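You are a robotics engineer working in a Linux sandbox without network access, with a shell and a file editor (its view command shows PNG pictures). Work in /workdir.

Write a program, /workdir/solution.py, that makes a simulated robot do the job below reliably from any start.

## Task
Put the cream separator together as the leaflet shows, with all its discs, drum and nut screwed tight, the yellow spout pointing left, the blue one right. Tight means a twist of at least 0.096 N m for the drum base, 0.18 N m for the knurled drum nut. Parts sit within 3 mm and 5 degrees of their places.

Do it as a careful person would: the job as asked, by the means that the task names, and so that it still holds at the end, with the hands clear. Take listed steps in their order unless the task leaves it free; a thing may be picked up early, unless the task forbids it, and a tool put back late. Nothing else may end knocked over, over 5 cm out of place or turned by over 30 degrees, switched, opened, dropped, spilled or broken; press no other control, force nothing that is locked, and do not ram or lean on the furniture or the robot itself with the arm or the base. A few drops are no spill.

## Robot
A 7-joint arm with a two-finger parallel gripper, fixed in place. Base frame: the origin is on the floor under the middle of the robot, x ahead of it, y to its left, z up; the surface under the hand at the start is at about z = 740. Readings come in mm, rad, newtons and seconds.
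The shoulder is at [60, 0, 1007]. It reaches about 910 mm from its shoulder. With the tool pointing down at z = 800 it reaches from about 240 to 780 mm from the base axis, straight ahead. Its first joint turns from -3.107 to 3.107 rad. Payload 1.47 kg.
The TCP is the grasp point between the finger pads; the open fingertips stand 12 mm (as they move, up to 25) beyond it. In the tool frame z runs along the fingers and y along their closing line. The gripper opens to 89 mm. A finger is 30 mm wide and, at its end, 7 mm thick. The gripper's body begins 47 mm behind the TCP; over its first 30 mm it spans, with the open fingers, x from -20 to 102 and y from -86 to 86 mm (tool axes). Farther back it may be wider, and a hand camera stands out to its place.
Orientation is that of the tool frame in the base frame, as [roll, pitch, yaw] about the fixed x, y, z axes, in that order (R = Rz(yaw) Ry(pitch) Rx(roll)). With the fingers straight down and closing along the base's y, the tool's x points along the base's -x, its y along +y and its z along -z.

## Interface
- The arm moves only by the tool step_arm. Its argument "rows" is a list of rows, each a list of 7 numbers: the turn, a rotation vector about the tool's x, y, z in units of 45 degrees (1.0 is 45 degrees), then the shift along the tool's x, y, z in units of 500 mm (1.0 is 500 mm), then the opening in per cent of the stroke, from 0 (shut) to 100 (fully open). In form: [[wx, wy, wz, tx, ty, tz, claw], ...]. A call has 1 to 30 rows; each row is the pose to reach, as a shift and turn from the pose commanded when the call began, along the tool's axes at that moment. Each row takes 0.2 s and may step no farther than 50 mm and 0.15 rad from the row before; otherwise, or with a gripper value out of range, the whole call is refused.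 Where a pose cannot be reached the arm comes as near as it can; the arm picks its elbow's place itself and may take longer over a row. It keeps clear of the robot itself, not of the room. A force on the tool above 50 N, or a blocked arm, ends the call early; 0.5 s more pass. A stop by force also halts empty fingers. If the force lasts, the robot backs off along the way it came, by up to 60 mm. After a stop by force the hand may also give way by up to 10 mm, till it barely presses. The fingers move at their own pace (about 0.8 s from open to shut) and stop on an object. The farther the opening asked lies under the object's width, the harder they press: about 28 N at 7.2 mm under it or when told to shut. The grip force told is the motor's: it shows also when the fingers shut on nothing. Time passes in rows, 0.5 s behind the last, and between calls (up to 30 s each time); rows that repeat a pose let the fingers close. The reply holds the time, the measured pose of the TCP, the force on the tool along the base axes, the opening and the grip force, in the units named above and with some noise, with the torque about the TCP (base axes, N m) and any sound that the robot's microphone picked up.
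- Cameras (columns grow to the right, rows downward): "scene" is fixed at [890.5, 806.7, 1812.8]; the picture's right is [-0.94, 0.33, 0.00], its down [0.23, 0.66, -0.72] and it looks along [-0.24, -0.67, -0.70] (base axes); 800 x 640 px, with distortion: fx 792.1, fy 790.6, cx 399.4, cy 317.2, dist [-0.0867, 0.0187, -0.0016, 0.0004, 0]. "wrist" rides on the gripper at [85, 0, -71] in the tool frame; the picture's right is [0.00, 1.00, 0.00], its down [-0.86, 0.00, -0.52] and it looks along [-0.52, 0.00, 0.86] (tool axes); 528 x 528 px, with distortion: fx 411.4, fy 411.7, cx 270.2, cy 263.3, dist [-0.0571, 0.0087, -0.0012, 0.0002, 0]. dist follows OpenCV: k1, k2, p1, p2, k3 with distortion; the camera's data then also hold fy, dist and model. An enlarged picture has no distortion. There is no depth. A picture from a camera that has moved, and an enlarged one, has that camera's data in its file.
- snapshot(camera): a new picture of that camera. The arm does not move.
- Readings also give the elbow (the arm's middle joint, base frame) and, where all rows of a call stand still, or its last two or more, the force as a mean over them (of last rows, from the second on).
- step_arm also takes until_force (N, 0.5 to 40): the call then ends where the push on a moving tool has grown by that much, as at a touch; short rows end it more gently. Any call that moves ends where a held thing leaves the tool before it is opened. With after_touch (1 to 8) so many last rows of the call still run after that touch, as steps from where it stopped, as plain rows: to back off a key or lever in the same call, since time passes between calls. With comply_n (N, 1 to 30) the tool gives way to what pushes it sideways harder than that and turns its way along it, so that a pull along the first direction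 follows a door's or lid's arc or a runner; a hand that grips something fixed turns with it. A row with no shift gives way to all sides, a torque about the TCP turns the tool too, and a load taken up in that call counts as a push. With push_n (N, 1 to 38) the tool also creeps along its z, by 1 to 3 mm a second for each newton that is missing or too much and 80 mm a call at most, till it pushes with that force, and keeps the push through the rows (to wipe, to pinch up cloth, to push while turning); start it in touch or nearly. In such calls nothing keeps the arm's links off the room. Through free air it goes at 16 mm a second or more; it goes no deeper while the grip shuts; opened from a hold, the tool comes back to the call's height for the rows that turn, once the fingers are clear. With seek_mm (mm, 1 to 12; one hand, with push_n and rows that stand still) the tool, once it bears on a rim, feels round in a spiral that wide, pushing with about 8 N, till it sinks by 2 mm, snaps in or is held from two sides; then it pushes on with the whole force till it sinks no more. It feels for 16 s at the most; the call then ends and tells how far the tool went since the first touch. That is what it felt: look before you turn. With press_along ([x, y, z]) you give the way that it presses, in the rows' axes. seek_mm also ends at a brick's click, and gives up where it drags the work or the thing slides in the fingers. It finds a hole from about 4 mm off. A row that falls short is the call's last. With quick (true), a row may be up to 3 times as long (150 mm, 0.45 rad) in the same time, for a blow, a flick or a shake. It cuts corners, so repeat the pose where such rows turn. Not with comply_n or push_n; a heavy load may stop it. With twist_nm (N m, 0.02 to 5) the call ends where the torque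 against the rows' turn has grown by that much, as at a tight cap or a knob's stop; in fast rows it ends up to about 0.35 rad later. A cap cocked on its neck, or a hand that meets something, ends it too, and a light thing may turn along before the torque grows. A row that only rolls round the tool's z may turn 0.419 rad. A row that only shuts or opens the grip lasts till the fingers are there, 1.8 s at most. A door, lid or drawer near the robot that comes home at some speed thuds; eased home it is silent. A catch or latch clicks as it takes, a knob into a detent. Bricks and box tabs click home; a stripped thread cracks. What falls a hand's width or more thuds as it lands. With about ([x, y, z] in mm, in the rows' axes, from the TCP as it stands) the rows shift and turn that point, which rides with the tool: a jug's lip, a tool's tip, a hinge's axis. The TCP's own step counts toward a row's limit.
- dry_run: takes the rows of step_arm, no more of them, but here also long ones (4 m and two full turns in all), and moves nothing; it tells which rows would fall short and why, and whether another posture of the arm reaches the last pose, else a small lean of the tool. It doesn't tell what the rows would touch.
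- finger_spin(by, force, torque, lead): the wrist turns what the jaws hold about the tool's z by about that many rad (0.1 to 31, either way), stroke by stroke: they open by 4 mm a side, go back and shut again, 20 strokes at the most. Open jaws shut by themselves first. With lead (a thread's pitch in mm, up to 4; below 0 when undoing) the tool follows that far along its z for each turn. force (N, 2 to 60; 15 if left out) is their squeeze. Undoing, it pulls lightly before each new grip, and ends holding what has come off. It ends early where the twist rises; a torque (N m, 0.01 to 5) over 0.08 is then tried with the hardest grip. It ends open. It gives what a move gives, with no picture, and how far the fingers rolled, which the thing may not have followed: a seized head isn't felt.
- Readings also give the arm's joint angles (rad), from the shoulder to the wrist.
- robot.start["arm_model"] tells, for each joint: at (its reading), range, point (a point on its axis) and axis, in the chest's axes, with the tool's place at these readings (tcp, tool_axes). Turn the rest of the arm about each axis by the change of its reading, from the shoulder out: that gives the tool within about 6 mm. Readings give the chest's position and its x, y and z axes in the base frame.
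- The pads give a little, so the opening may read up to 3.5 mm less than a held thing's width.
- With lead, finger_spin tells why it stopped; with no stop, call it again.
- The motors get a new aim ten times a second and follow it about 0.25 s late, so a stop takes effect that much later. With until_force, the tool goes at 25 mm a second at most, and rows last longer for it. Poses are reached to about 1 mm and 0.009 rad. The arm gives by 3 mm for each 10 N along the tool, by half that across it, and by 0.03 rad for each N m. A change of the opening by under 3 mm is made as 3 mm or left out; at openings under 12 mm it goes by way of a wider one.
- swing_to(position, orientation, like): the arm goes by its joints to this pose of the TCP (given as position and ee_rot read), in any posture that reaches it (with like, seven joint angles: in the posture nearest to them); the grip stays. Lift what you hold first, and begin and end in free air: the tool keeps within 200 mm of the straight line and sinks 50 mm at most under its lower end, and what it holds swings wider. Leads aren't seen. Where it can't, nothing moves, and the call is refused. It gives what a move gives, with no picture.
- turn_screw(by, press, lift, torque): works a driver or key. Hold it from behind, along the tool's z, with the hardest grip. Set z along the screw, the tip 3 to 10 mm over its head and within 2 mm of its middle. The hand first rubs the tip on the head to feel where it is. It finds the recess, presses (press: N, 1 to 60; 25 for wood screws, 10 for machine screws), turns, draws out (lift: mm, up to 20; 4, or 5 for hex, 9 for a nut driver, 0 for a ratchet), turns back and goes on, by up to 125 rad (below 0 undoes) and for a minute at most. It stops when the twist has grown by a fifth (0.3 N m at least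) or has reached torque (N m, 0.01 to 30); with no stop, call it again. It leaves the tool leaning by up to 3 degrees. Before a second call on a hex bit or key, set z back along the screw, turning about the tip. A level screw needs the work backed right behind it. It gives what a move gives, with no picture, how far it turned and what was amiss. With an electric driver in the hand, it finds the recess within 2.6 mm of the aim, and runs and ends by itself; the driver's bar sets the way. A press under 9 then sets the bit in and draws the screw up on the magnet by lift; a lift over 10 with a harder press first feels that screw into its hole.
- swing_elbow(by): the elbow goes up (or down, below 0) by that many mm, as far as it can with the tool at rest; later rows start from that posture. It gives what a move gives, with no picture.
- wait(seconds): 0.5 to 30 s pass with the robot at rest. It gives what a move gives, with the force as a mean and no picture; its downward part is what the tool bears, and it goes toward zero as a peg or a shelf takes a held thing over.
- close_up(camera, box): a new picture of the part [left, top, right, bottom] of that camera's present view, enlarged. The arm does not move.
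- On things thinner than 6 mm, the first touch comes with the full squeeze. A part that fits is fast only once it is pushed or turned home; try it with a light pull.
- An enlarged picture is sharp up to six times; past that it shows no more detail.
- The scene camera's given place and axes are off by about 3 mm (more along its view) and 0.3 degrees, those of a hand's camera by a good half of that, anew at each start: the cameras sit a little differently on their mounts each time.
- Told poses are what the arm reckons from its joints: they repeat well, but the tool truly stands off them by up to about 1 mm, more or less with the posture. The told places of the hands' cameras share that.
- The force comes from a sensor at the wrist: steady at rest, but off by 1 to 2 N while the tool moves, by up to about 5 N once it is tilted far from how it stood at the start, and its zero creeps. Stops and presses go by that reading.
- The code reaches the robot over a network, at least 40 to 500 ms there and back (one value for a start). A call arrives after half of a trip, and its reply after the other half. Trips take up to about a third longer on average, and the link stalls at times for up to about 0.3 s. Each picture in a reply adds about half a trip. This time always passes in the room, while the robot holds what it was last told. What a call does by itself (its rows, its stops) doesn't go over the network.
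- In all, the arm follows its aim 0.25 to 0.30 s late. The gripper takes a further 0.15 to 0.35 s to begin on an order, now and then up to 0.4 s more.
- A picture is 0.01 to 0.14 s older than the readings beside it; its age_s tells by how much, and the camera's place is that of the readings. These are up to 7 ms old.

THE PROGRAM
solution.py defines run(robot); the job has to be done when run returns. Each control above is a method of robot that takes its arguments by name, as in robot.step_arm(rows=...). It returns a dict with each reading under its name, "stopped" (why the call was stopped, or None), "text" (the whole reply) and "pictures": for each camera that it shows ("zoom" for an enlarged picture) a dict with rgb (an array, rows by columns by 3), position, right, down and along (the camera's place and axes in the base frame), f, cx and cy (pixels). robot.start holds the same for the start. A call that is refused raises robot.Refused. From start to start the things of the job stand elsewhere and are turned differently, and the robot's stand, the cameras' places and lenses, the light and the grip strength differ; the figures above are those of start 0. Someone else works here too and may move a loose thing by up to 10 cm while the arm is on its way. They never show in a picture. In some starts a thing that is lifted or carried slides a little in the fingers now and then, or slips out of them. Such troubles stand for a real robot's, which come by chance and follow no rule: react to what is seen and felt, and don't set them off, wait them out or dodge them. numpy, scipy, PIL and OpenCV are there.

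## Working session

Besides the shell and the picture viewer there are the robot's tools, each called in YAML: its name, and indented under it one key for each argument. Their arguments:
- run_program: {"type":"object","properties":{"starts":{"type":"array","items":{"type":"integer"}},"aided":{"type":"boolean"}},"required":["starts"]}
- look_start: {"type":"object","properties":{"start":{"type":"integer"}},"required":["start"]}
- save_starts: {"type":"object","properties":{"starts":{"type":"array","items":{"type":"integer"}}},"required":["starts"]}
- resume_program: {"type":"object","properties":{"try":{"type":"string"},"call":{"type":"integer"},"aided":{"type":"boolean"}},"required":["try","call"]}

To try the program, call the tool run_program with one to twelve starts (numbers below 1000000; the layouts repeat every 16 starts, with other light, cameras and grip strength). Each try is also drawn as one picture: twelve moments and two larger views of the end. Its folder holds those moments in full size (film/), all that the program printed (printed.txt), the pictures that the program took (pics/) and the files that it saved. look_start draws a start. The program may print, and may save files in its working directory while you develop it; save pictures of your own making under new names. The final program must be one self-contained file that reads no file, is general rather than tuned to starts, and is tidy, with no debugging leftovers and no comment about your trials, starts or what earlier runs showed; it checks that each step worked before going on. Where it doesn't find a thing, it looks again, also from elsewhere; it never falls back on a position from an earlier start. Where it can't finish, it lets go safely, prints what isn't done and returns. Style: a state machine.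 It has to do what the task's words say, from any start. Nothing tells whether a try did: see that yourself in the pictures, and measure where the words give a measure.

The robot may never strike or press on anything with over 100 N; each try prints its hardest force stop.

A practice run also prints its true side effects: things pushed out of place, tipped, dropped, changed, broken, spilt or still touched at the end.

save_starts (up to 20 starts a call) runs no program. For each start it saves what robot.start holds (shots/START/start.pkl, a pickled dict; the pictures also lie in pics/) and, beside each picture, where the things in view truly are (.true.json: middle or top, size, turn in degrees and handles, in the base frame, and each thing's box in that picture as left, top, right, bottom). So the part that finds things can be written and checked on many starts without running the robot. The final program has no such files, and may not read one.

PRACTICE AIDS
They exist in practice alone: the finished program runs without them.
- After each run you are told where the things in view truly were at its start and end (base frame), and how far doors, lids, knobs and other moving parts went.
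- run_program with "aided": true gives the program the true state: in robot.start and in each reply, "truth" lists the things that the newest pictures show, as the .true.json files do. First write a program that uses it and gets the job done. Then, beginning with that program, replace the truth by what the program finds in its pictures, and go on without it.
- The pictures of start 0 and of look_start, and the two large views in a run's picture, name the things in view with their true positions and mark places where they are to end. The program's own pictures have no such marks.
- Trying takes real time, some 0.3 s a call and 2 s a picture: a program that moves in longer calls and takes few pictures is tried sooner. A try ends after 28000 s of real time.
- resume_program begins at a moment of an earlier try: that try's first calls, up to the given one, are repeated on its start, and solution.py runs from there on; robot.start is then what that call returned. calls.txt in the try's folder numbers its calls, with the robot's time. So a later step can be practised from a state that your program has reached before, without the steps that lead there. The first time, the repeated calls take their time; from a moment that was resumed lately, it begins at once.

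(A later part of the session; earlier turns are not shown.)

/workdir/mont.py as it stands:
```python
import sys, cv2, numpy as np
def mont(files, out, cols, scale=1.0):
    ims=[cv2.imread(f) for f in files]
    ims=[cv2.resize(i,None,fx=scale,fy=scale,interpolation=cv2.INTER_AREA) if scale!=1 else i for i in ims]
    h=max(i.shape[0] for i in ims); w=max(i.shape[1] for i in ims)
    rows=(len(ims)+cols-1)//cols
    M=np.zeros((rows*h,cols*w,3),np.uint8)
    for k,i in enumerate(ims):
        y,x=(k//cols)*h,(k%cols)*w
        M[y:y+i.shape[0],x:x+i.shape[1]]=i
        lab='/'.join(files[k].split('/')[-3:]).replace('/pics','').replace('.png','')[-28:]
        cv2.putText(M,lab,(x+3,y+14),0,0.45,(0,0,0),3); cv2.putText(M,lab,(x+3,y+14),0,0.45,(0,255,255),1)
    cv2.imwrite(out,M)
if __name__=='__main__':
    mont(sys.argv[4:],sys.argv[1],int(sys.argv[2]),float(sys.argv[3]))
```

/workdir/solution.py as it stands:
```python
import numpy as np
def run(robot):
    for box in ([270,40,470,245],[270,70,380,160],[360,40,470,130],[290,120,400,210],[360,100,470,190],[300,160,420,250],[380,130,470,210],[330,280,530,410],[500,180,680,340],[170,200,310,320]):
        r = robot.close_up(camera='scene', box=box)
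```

```bash
cd /workdir && cat > base0.py <<'EOF'
import math, time, pickle
import numpy as np, cv2
from scipy.spatial.transform import Rotation as Rot
np.set_printoptions(precision=2,suppress=True,linewidth=170)
def rv(v): return Rot.from_rotvec(v).as_matrix()
def down(yaw, tilt=0.0):
    """tool x along heading yaw; tilt>0 leans z toward +x heading"""
    c,s=math.cos(yaw),math.sin(yaw)
    R=np.array([[c,s,0],[s,-c,0],[0,0,-1.0]])
    return R@rv([0,tilt,0])
class A:
    def __init__(s,robot):
        s.r=robot; s.take(robot.start); s.g=100.0; s.log=[]
    def take(s,r):
        s.last=r; s.p=np.array(r['position'],float); s.R=Rot.from_euler('xyz',r['ee_rot']).as_matrix(); s.q=np.array(r['joint angles']); s.F=np.array(r['contact_force']); s.gap=r['finger_gap']
        return r
    def show(s,tag=''):
        r=s.last
        print(tag,'t',r['clock'],'p',s.p,'rot',r['ee_rot'],'F',s.F,'T',r['ft_torque'],'gap',s.gap,r['finger_force'],'q',s.q,r['stopped'],list(r.get('pictures',{})))
    def go(s,p,R=None,g=None,step=40,hold=0,**kw):
        R=s.R if R is None else R
        if g is not None: s.g=g
        d=s.R.T@(np.array(p,float)-s.p); w=Rot.from_matrix(s.R.T@R).as_rotvec()
        n=max(1,int(np.ceil(max(np.linalg.norm(d)/step,np.linalg.norm(w)/0.14))))
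        rows=[[*(w*k/n/(np.pi/4)),*(d*k/n/500),s.g] for k in range(1,n+1)]
        rows+= [rows[-1]]*hold
        return s.take(s.r.step_arm(rows=[[float(x) for x in r] for r in rows],**kw))
    def swing(s,p,R,like=None):
        kw={} if like is None else dict(like=[float(x) for x in like])
        return s.take(s.r.swing_to(position=[float(x) for x in p],orientation=[float(x) for x in Rot.from_matrix(R).as_euler('xyz')],**kw))
    def snap(s,cam='wrist',tag=''):
        r=s.r.snapshot(camera=cam)
        pic=r['pictures'][cam]; s.log.append(dict(tag=tag,pic=pic,p=s.p.copy(),R=s.R.copy(),gap=s.gap)); return pic
    def zoom(s,box,cam='wrist',tag=''):
        r=s.r.close_up(camera=cam,box=box)
        pic=r['pictures']['zoom']; s.log.append(dict(tag=tag,pic=pic,p=s.p.copy(),R=s.R.copy(),gap=s.gap)); return pic
    def save(s):
        pickle.dump(s.log,open('log.pkl','wb'))
EOF
cat > e1.py <<'EOF'
def run(robot):
    a=A(robot); a.show()
    t=time.time()
    a.swing([500,0,1100],down(0),like=[0,0,0,1.6,0,1.5,0]); a.show('swing'); print(time.time()-t, a.last['text']); t=time.time()
    a.go([500,0,1050]); a.show('go'); print(time.time()-t, a.last['text'], a.last.keys()); t=time.time()
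    r=robot.snapshot(camera='wrist'); print(time.time()-t, r['text'], r.keys()); t=time.time()
    a.take(robot.wait(seconds=0.5)); a.show('wait'); print(time.time()-t); t=time.time()
    a.go([500,0,1050]); a.show('go'); print(time.time()-t); t=time.time()
    a.go([500,200,1050],hold=2); a.show('go'); print(time.time()-t); t=time.time()
    a.go([500,200,1050],down(1.5),hold=2); a.show('go'); print(time.time()-t); t=time.time()
    a.go([500,200,1050],down(-1.5),hold=2); a.show('go'); print(time.time()-t); t=time.time()
    a.go([500,200,1050],down(-2.6),hold=2); a.show('go'); print(time.time()-t); t=time.time()
    r=robot.dry_run(rows=[[0,0,0,1.0,0,0,100]]); print(r)
    r=robot.dry_run(rows=[[0,0,0,-1.0,0,0,100]]); print(r)
    for g in (80,60,40,20,10,0):
        a.go(a.p,g=g); a.show('g%d'%g)
        a.snap()
    a.save()
EOF
cat base0.py e1.py > solution.py
```

```text
(no output)
```

run_program:
  starts: [5]

```text
start 5: the program ran to its end; ended at 29 s after 23 calls; force stops 0; side effects: none; picture: runs/004_start5/film.png
truly, at the start (base frame, mm): rubber ring middle [298.0, -161.0, 748.0], turned -104.0 degrees; disc cone middle [339.0, -1.0, 773.0], turned 112.0 degrees; separator disc middle [286.0, 237.0, 752.0], turned -96.0 degrees; separator disc middle [286.0, 365.0, 752.0], turned 80.0 degrees; separator disc middle [353.0, 508.0, 752.0], turned 173.0 degrees; separator disc middle [429.0, 278.0, 752.0], turned -115.0 degrees; separator disc middle [386.0, 379.0, 752.0], turned -131.0 degrees; separator disc middle [520.0, 472.0, 752.0], turned -125.0 degrees; separator disc middle [542.0, 251.0, 752.0], turned 123.0 degrees; brass disc middle [533.0, 361.0, 758.0], turned -104.0 degrees; drum cover middle [501.0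, 142.0, 778.0], turned -92.0 degrees; milk spout middle [483.0, -239.0, 764.0], turned -79.0 degrees; cream spout middle [650.0, -235.0, 760.0], turned -89.0 degrees; float chamber middle [419.0, -453.0, 767.0], turned -179.0 degrees; float middle [298.0, -374.0, 754.0], turned 174.0 degrees; separator bowl middle [746.0, 253.0, 791.0], turned 65.0 degrees
truly, at the end (base frame, mm): rubber ring middle [298.0, -161.0, 748.0], turned -104.0 degrees; disc cone middle [339.0, -1.0, 773.0], turned 112.0 degrees; separator disc middle [286.0, 237.0, 752.0], turned -96.0 degrees; separator disc middle [286.0, 365.0, 752.0], turned 80.0 degrees; separator disc middle [353.0, 508.0, 752.0], turned 173.0 degrees; separator disc middle [429.0, 278.0, 752.0], turned -115.0 degrees; separator disc middle [386.0, 379.0, 752.0], turned -131.0 degrees; separator disc middle [520.0, 472.0, 752.0], turned -125.0 degrees; separator disc middle [542.0, 251.0, 752.0], turned 123.0 degrees; brass disc middle [533.0, 361.0, 758.0], turned -104.0 degrees; drum cover middle [501.0, 142.0, 778.0], turned -92.0 degrees; milk spout middle [483.0, -239.0, 764.0], turned -79.0 degrees; cream spout middle [650.0, -235.0, 760.0], turned -89.0 degrees; float chamber middle [419.0, -453.0, 767.0], turned -179.0 degrees; float middle [298.0, -374.0, 754.0], turned 174.0 degrees; separator bowl middle [746.0, 253.0, 791.0], turned 65.0 degrees
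e []
1.4823808670043945
go t 8.9 p [ 499.4  199.8 1051.3] rot [3.14, 0.002, 0.0] F [ 0.1  0.1 -0.1] T [-0.02, 0.02, -0.02] gap 89.0 0.0 q [ 0.22  0.01  0.21  1.78 -0.    1.35  0.43] None []
1.391422986984253
go t 12.2 p [ 499.7  199.9 1050.3] rot [3.138, 0.002, 1.499] F [0.4 0.1 0.1] T [-0.01, 0.05, -0.03] gap 89.0 0.1 q [ 0.21  0.01  0.22  1.79 -0.01  1.34 -1.07] None []
1.9953594207763672
go t 17.6 p [ 500.4  200.  1049.8] rot [3.14, 0.002, -1.499] F [ 0.5 -0.4  0.2] T [0.08, 0.09, -0.01] gap 89.0 0.1 q [0.23 0.01 0.2  1.79 0.   1.34 1.93] None []
4.618121385574341
go t 20.3 p [ 500.5  199.9 1049.9] rot [-3.142, 0.003, -2.599] F [ 0.2 -0.2  0.1] T [0.04, 0.03, -0.02] gap 89.0 0.1 q [ 0.23  0.01  0.19  1.79 -0.    1.34  3.03] None []
3.104351282119751
{'stopped': None, 'text': "would fall short: row 1 (row 1: the arm would meet the robot's body; short by 88.0 mm and 0.0 rad; no clear posture reaches the last pose from here)", 'would fall short': "row 1 (row 1: the arm would meet the robot's body; short by 88.0 mm and 0.0 rad; no clear posture reaches the last pose from here)", 'pictures': {}}
{'stopped': None, 'text': 'would fall short: row 1 (row 1: joint 7 at its end (1 is at the shoulder); short by 325.0 mm and 0.0 rad; no clear posture reaches the last pose from here)', 'would fall short': 'row 1 (row 1: joint 7 at its end (1 is at the shoulder); short by 325.0 mm and 0.0 rad; no clear posture reaches the last pose from here)', 'pictures': {}}
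g80 t 21.8 p [ 500.5  199.9 1049.8] rot [-3.142, 0.003, -2.599] F [ 0.2 -0.1  0.2] T [0.03, 0.03, -0.02] gap 70.7 0.0 q [ 0.23  0.01  0.19  1.79 -0.    1.34  3.03] None []
g60 t 23.4 p [ 500.5  199.9 1049.8] rot [-3.142, 0.003, -2.599] F [ 0.1 -0.1  0.2] T [0.02, 0.02, -0.02] gap 52.8 0.1 q [ 0.23  0.01  0.19  1.79 -0.    1.34  3.03] None []
g40 t 24.9 p [ 500.5  199.9 1049.8] rot [-3.142, 0.003, -2.599] F [ 0.2 -0.2  0. ] T [0.03, 0.04, -0.01] gap 35.8 0.0 q [ 0.23  0.01  0.19  1.79 -0.    1.34  3.03] None []
g20 t 26.5 p [ 500.5  199.9 1049.8] rot [-3.142, 0.003, -2.599] F [ 0.1 -0.1  0.1] T [0.03, 0.02, -0.01] gap 17.9 0.1 q [ 0.23  0.01  0.19  1.79 -0.    1.34  3.03] None []
g10 t 27.8 p [ 500.5  199.9 1049.8] rot [-3.142, 0.003, -2.599] F [ 0.2 -0.2  0.1] T [0.03, 0.04, -0.01] gap 8.0 0.0 q [ 0.23  0.01  0.19  1.79 -0.    1.34  3.03] None []
g0 t 29.2 p [ 500.5  199.9 1049.8] rot [-3.142, 0.003, -2.599] F [0.2 0.  0.2] T [0.01, 0.03, -0.01] gap 0.0 22.0 q [ 0.23  0.01  0.19  1.79 -0.    1.34  3.03] None []
```

```bash
cd /workdir; d=$(ls -d runs/* | tail -1); cat $d/printed.txt; ls $d $d/pics; cat $d/calls.txt | cut -c1-200
```

```text
 t 0.0 p [ 389.9   32.8 1120.5] rot [-3.141, 0.002, -3.142] F [0. 0. 0.] T [0.0, 0.0, 0.0] gap 89.0 0.2 q [ 1.32 -0.79 -0.73  2.02 -0.51  1.75 -2.48] None ['scene', 'wrist']
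swing t 3.6 p [ 500.2    0.3 1100.2] rot [3.138, 0.001, -0.005] F [ 0.1  0.2 -0.1] T [-0.03, 0.01, -0.01] gap 89.0 0.0 q [ 0.02 -0.12 -0.02  1.79 -0.01  1.47  0.01] None []
3.1757283210754395 clock: 3.6
position: [500.2, 0.3, 1100.2]
ee_rot: [3.138, 0.001, -0.005]
contact_force: [0.1, 0.2, -0.1]
ft_torque: [-0.03, 0.01, -0.01]
finger_gap: 89.0
finger_force: 0.0
joint angles: [0.024, -0.122, -0.021, 1.792, -0.005, 1.473, 0.009]
elbow: [76.1, -0.9, 1303.9]
chest position: [0.1, -0.0, 1007.1]
chest axes: [[1.0, 0.0, 0.0], [0.0, 1.0, 0.0], [0.0, 0.0, 1.0]]
go t 4.7 p [ 499.8   -0.6 1049.6] rot [3.138, 0.004, -0.002] F [ 0.1 -0.3  0.3] T [0.05, 0.02, 0.0] gap 89.0 0.0 q [ 0.02 -0.13 -0.02  1.95 -0.01  1.33  0.01] None []
0.7589900493621826 clock: 4.7
position: [499.8, -0.6, 1049.6]
ee_rot: [3.138, 0.004, -0.002]
contact_force: [0.1, -0.3, 0.3]
ft_torque: [0.05, 0.02, 0.0]
finger_gap: 89.0
finger_force: 0.0
joint angles: [0.024, -0.133, -0.023, 1.948, -0.007, 1.33, 0.007]
elbow: [72.9, -1.0, 1304.1]
joints allow a turn about the tool's z of: [2.967, -2.967]
chest position: [0.1, -0.0, 1007.1]
chest axes: [[1.0, 0.0, 0.0], [0.0, 1.0, 0.0], [0.0, 0.0, 1.0]] dict_keys(['stopped', 'text', 'clock', 'position', 'ee_rot', 'contact_force', 'ft_torque', 'finger_gap', 'finger_force', 'joint angles', 'elbow', "joints allow a turn about the tool's z of", 'chest position', 'chest axes', 'pictures'])
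1.3430390357971191 taken dict_keys(['stopped', 'text', 'taken', 'pictures'])
wait t 6.0 p [ 500.     0.1 1049.7] rot [3.138, 0.002, -0.002] F [ 0.2 -0.4  0. ] T [0.07, 0.03, 0.0] gap 89.0 0.0 q [ 0.02 -0.13 -0.02  1.95 -0.01  1.33  0.01] None []
0.8870053291320801
go t 6.8 p [ 500.     0.1 1049.6] rot [3.138, 0.002, -0.002] F [ 0.3 -0.5  0.1] T [0.09, 0.03, 0.0] gap 89.0 0.1 q [ 0.02 -0.13 -0.02  1.95 -0.01  1.33  0.01] None []
1.4823808670043945
go t 8.9 p [ 499.4  199.8 1051.3] rot [3.14, 0.002, 0.0] F [ 0.1  0.1 -0.1] T [-0.02, 0.02, -0.02] gap 89.0 0.0 q [ 0.22  0.01  0.21  1.78 -0.    1.35  0.43] None []
1.391422986984253
go t 12.2 p [ 499.7  199.9 1050.3] rot [3.138, 0.002, 1.499] F [0.4 0.1 0.1] T [-0.01, 0.05, -0.03] gap 89.0 0.1 q [ 0.21  0.01  0.22  1.79 -0.01  1.34 -1.07] None []
1.9953594207763672
go t 17.6 p [ 500.4  200.  1049.8] rot [3.14, 0.002, -1.499] F [ 0.5 -0.4  0.2] T [0.08, 0.09, -0.01] gap 89.0 0.1 q [0.23 0.01 0.2  1.79 0.   1.34 1.93] None []
4.618121385574341
go t 20.3 p [ 500.5  199.9 1049.9] rot [-3.142, 0.003, -2.599] F [ 0.2 -0.2  0.1] T [0.04, 0.03, -0.02] gap 89.0 0.1 q [ 0.23  0.01  0.19  1.79 -0.    1.34  3.03] None []
3.104351282119751
{'stopped': None, 'text': "would fall short: row 1 (row 1: the arm would meet the robot's body; short by 88.0 mm and 0.0 rad; no clear posture reaches the last pose from here)", 'would fall short': "row 1 (row 1: the arm would meet the robot's body; short by 88.0 mm and 0.0 rad; no clear posture reaches the last pose from here)", 'pictures': {}}
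{'stopped': None, 'text': 'would fall short: row 1 (row 1: joint 7 at its end (1 is at the shoulder); short by 325.0 mm and 0.0 rad; no clear posture reaches the last pose from here)', 'would fall short': 'row 1 (row 1: joint 7 at its end (1 is at the shoulder); short by 325.0 mm and 0.0 rad; no clear posture reaches the last pose from here)', 'pictures': {}}
g80 t 21.8 p [ 500.5  199.9 1049.8] rot [-3.142, 0.003, -2.599] F [ 0.2 -0.1  0.2] T [0.03, 0.03, -0.02] gap 70.7 0.0 q [ 0.23  0.01  0.19  1.79 -0.    1.34  3.03] None []
g60 t 23.4 p [ 500.5  199.9 1049.8] rot [-3.142, 0.003, -2.599] F [ 0.1 -0.1  0.2] T [0.02, 0.02, -0.02] gap 52.8 0.1 q [ 0.23  0.01  0.19  1.79 -0.    1.34  3.03] None []
g40 t 24.9 p [ 500.5  199.9 1049.8] rot [-3.142, 0.003, -2.599] F [ 0.2 -0.2  0. ] T [0.03, 0.04, -0.01] gap 35.8 0.0 q [ 0.23  0.01  0.19  1.79 -0.    1.34  3.03] None []
g20 t 26.5 p [ 500.5  199.9 1049.8] rot [-3.142, 0.003, -2.599] F [ 0.1 -0.1  0.1] T [0.03, 0.02, -0.01] gap 17.9 0.1 q [ 0.23  0.01  0.19  1.79 -0.    1.34  3.03] None []
g10 t 27.8 p [ 500.5  199.9 1049.8] rot [-3.142, 0.003, -2.599] F [ 0.2 -0.2  0.1] T [0.03, 0.04, -0.01] gap 8.0 0.0 q [ 0.23  0.01  0.19  1.79 -0.    1.34  3.03] None []
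g0 t 29.2 p [ 500.5  199.9 1049.8] rot [-3.142, 0.003, -2.599] F [0.2 0.  0.2] T [0.01, 0.03, -0.01] gap 0.0 22.0 q [ 0.23  0.01  0.19  1.79 -0.    1.34  3.03] None []
runs/004_start5:
calls.txt
film
film.png
log.pkl
pics
printed.txt
solution.py

runs/004_start5/pics:
000_scene.json
000_scene.png
000_wrist.json
000_wrist.png
003_wrist.json
003_wrist.png
016_wrist.json
016_wrist.png
019_wrist.json
019_wrist.png
021_wrist.json
021_wrist.png
023_wrist.json
023_wrist.png
025_wrist.json
025_wrist.png
028_wrist.json
028_wrist.png
1 3.6 s swing_to
2 4.7 s step_arm
3 4.8 s snapshot
4 6.0 s wait
5 6.8 s step_arm
6 8.9 s step_arm
7 12.2 s step_arm
8 17.6 s step_arm
9 20.3 s step_arm
10 20.4 s dry_run
11 20.6 s dry_run
12 21.8 s step_arm
13 21.9 s snapshot
14 23.4 s step_arm
15 23.6 s snapshot
16 24.9 s step_arm
17 25.0 s snapshot
18 26.5 s step_arm
19 26.6 s snapshot
20 27.8 s step_arm
21 27.9 s snapshot
22 29.2 s step_arm
23 29.3 s snapshot
```

```bash
cd /workdir && python3 mont.py v/a.png 3 1 runs/004_start5/pics/{003,016,019,021,023,028}_wrist.png
```

```text
(no output)
```

View /workdir/v/a.png

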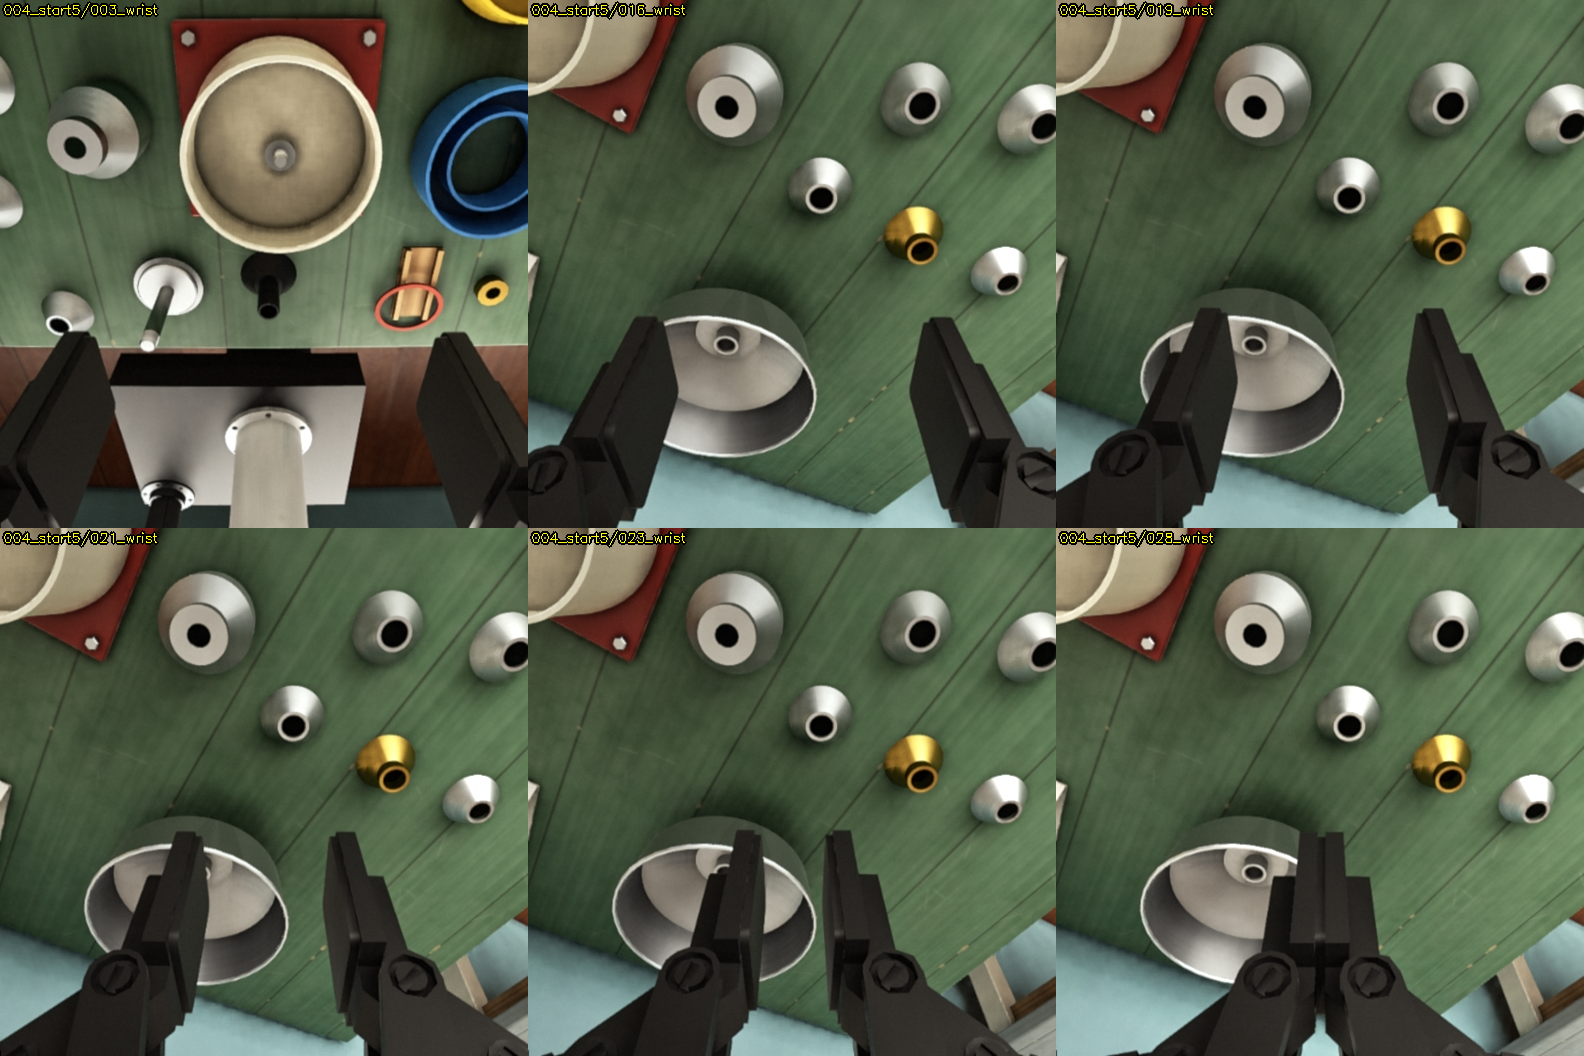

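```bash
cd /workdir && cat >> base0.py <<'EOF'
AX=np.array([[0,0,1],[0,1,0],[0,0,1],[0,1,0],[0,0,1],[0,1,0],[0,0,1]],float)
PT=np.array([[60,0,0],[60,0,0],[60,0,293],[112.5,0,293],[35,0,635.5],[35,0,635.5],[-41,0,732.5]])+[0,0,1007]
TCP0=np.array([-41,0,882.3+1007]); RT0=np.diag([-1.,-1,1])
LO=np.array([-3.05,-2.02,-3.05,-0.05,-3.05,-1.65,-3.05]); HI=np.array([3.05,2.05,3.05,3.15,3.05,3.10,3.05])
def fk(q):
    R=np.eye(3);t=np.zeros(3);ax=[];pt=[]
    for a,p,x in zip(AX,PT,q):
        ax.append(R@a);pt.append(R@p+t)
        c,s=math.cos(x),math.sin(x)
        Ri=np.array([[c,-s,0],[s,c,0],[0,0,1]]) if a[2] else np.array([[c,0,s],[0,1,0],[-s,0,c]])
        t=t+R@(p-Ri@p);R=R@Ri
    return R@TCP0+t,R@RT0,np.array(ax),np.array(pt)
def ik(p,R,q=None):
    p=np.array(p,float)
    if q is None:
        b=math.atan2(p[1],p[0]-60); y=math.atan2(-R[0,1],R[1,1])+math.pi
        q=np.array([b,0.2,0,1.6,0,1.3,np.clip((b-y+math.pi)%(2*math.pi)-math.pi,-2.9,2.9)])
    q=np.array(q,float)
    for i in range(80):
        t,Rq,ax,pt=fk(q)
        e=np.r_[(p-t)/300,Rot.from_matrix(R@Rq.T).as_rotvec()]
        if np.linalg.norm(e)<1e-4: return q
        J=np.vstack([np.cross(ax,t-pt).T/300,ax.T]); J[:,2]*=0.3
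        dq=J.T@np.linalg.solve(J@J.T+1e-4*np.eye(6),e); dq[2]*=0.3
        q=np.clip(q+dq*min(1,0.4/np.abs(dq).max()),LO,HI)
    return None
CAM=np.array([85,0,-70.5]); CA=math.atan2(0.517,0.856)
def view_pose(target,az,off,dist):
    """camera stands at heading az from the target, off rad from the vertical"""
    R=down(az,CA-off)
    c=np.array(target)+dist*np.array([math.sin(off)*math.cos(az),math.sin(off)*math.sin(az),math.cos(off)])
    return c-R@CAM,R
def backp(pic,u,v,z):
    K=np.array([[pic['f'],0,pic['cx']],[0,pic.get('fy',pic['f']),pic['cy']],[0,0,1]])
    x,y=cv2.undistortPoints(np.array([[[u,v]]],float),K,np.array(pic.get('dist',[0,0,0,0,0]),float))[0,0]
    d=x*np.array(pic['right'])+y*np.array(pic['down'])+np.array(pic['along']); c=np.array(pic['position'])
    return c+d*(z-c[2])/d[2]
EOF
cat > t3.py <<'EOF'
from base0 import *
d=pickle.load(open('shots/5/start.pkl','rb'))
pic=d['pictures']['scene']
for n,u,v,z in [('housing',440,254,850),('base',462,376,752),('nut',595,280,753),('plug',564,189,765),('rest',565,303,745),('leafL',333,241,740),('leafR',494,163,740)]:
    print(n,backp(pic,u,v,z))
print(fk(d['joint angles'])[:2],d['position'])
print(ik([500,200,1050],down(1.5)))
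EOF
python3 t3.py
```

```text
housing [495.23  -1.34 850.  ]
base [328.88 108.48 752.  ]
nut [ 328.48 -257.84  753.  ]
plug [ 560.54 -465.92  765.  ]
rest [ 331.04 -169.08  745.  ]
leafL [778.24  22.65 740.  ]
leafR [ 773.83 -473.33  740.  ]
(array([ 389.81,   32.79, 1120.04]), array([[-1., -0.,  0.],
       [-0.,  1., -0.],
       [-0., -0., -1.]])) [389.9, 32.8, 1120.5]
[ 0.43  0.01  0.    1.79  0.    1.34 -1.07]
```

```bash
cd /workdir && cat > e2.py <<'EOF'
def run(robot):
    a=A(robot)
    T=dict(housing=(495,-1,830,220),base=(329,108,790,140),cone=(339,-1,773,100),disc=(429,278,752,80),brass=(533,361,758,80),cover=(501,142,778,120),nut=(328,-258,748,60),ring=(305,-163,748,130),blue=(483,-239,764,240),yellow=(650,-235,760,240),chamber=(419,-453,767,160),float=(298,-374,754,80),bowl=(746,253,791,240),plug=(560,-466,795,150))
    for n,(x,y,z,w) in T.items():
        b=math.atan2(y,x-60)
        views=[]
        for off,azs,dist in ((0.1,[0.3,1.2,-1.2,2.2,-2.2],340),(0.95,[1.6,1.3,1.9,2.2,2.5,1.0,2.8],470),(0.95,[-1.6,-1.3,-1.9,-2.2,-2.5,-1.0,-2.8],470),(0.6,[0,0.5,-0.5,1,-1,1.5,-1.5,2,-2,2.6],360)):
            for az in azs:
                p,R=view_pose((x,y,z),b+az,off,dist)
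                if np.hypot(p[0]-60,p[1])<260 or p[0]>700 or p[2]<930: continue
                q=ik(p,R)
                if q is None or abs(q[6])>2.9: continue
                try: a.swing(p,R,like=q)
                except robot.Refused as e: print(n,off,az,e); continue
                a.take(robot.wait(seconds=1.0))
                h=max(44,411*w/dist/2)
                a.zoom([270-h,263-h,270+h,263+h],tag=n)
                break
            else: print('none',n,off)
    a.save()
EOF
cat base0.py e2.py > solution.py
```

```text
(no output)
```

run_program:
  starts: [5]

```text
start 5: the program ran to its end; ended at 255 s after 167 calls; force stops 0; side effects: none; picture: runs/005_start5/film.png
truly, at the start (base frame, mm): rubber ring middle [298.0, -161.0, 748.0], turned -104.0 degrees; disc cone middle [339.0, -1.0, 773.0], turned 112.0 degrees; separator disc middle [286.0, 237.0, 752.0], turned -96.0 degrees; separator disc middle [286.0, 365.0, 752.0], turned 80.0 degrees; separator disc middle [353.0, 508.0, 752.0], turned 173.0 degrees; separator disc middle [429.0, 278.0, 752.0], turned -115.0 degrees; separator disc middle [386.0, 379.0, 752.0], turned -131.0 degrees; separator disc middle [520.0, 472.0, 752.0], turned -125.0 degrees; separator disc middle [542.0, 251.0, 752.0], turned 123.0 degrees; brass disc middle [533.0, 361.0, 758.0], turned -104.0 degrees; drum cover middle [501.0, 142.0, 778.0], turned -92.0 degrees; milk spout middle [483.0, -239.0, 764.0], turned -79.0 degrees; cream spout middle [650.0, -235.0, 760.0], turned -89.0 degrees; float chamber middle [419.0, -453.0, 767.0], turned -179.0 degrees; float middle [298.0, -374.0, 754.0], turned 174.0 degrees; separator bowl middle [746.0, 253.0, 791.0], turned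 65.0 degrees
truly, at the end (base frame, mm): rubber ring middle [298.0, -161.0, 748.0], turned -104.0 degrees; disc cone middle [339.0, -1.0, 773.0], turned 112.0 degrees; separator disc middle [286.0, 237.0, 752.0], turned -96.0 degrees; separator disc middle [286.0, 365.0, 752.0], turned 80.0 degrees; separator disc middle [353.0, 508.0, 752.0], turned 173.0 degrees; separator disc middle [429.0, 278.0, 752.0], turned -115.0 degrees; separator disc middle [386.0, 379.0, 752.0], turned -131.0 degrees; separator disc middle [520.0, 472.0, 752.0], turned -125.0 degrees; separator disc middle [542.0, 251.0, 752.0], turned 123.0 degrees; brass disc middle [533.0, 361.0, 758.0], turned -104.0 degrees; drum cover middle [501.0, 142.0, 778.0], turned -92.0 degrees; milk spout middle [483.0, -239.0, 764.0], turned -79.0 degrees; cream spout middle [650.0, -235.0, 760.0], turned -89.0 degrees; float chamber middle [419.0, -453.0, 767.0], turned -179.0 degrees; float middle [298.0, -374.0, 754.0], turned 174.0 degrees; separator bowl middle [746.0, 253.0, 791.0], turned 65.0 degrees
ring 0.1 0.3 it found no way there; nothing moved
none bowl 0.1
bowl 0.95 2.2 it found no way there; nothing moved
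```

```bash
cd /workdir && cat > t4.py <<'EOF'
from base0 import *
L=pickle.load(open('runs/005_start5/log.pkl','rb'))
names=[]
for l in L:
    if l['tag'] not in names: names.append(l['tag'])
def sheet(ns,out):
    rows=[]
    for n in ns:
        ims=[l['pic']['rgb'][:,:,::-1] for l in L if l['tag']==n]
        while len(ims)<4: ims.append(ims[0]*0)
        rows.append(np.hstack([cv2.resize(i,(400,400),interpolation=cv2.INTER_AREA) for i in ims]))
    cv2.imwrite(out,np.vstack(rows))
sheet(names[:4],'v/a.png');sheet(names[4:8],'v/b.png');sheet(names[8:11],'v/c.png');sheet(names[11:],'v/d.png')
EOF
python3 t4.py
```

```text
(no output)
```

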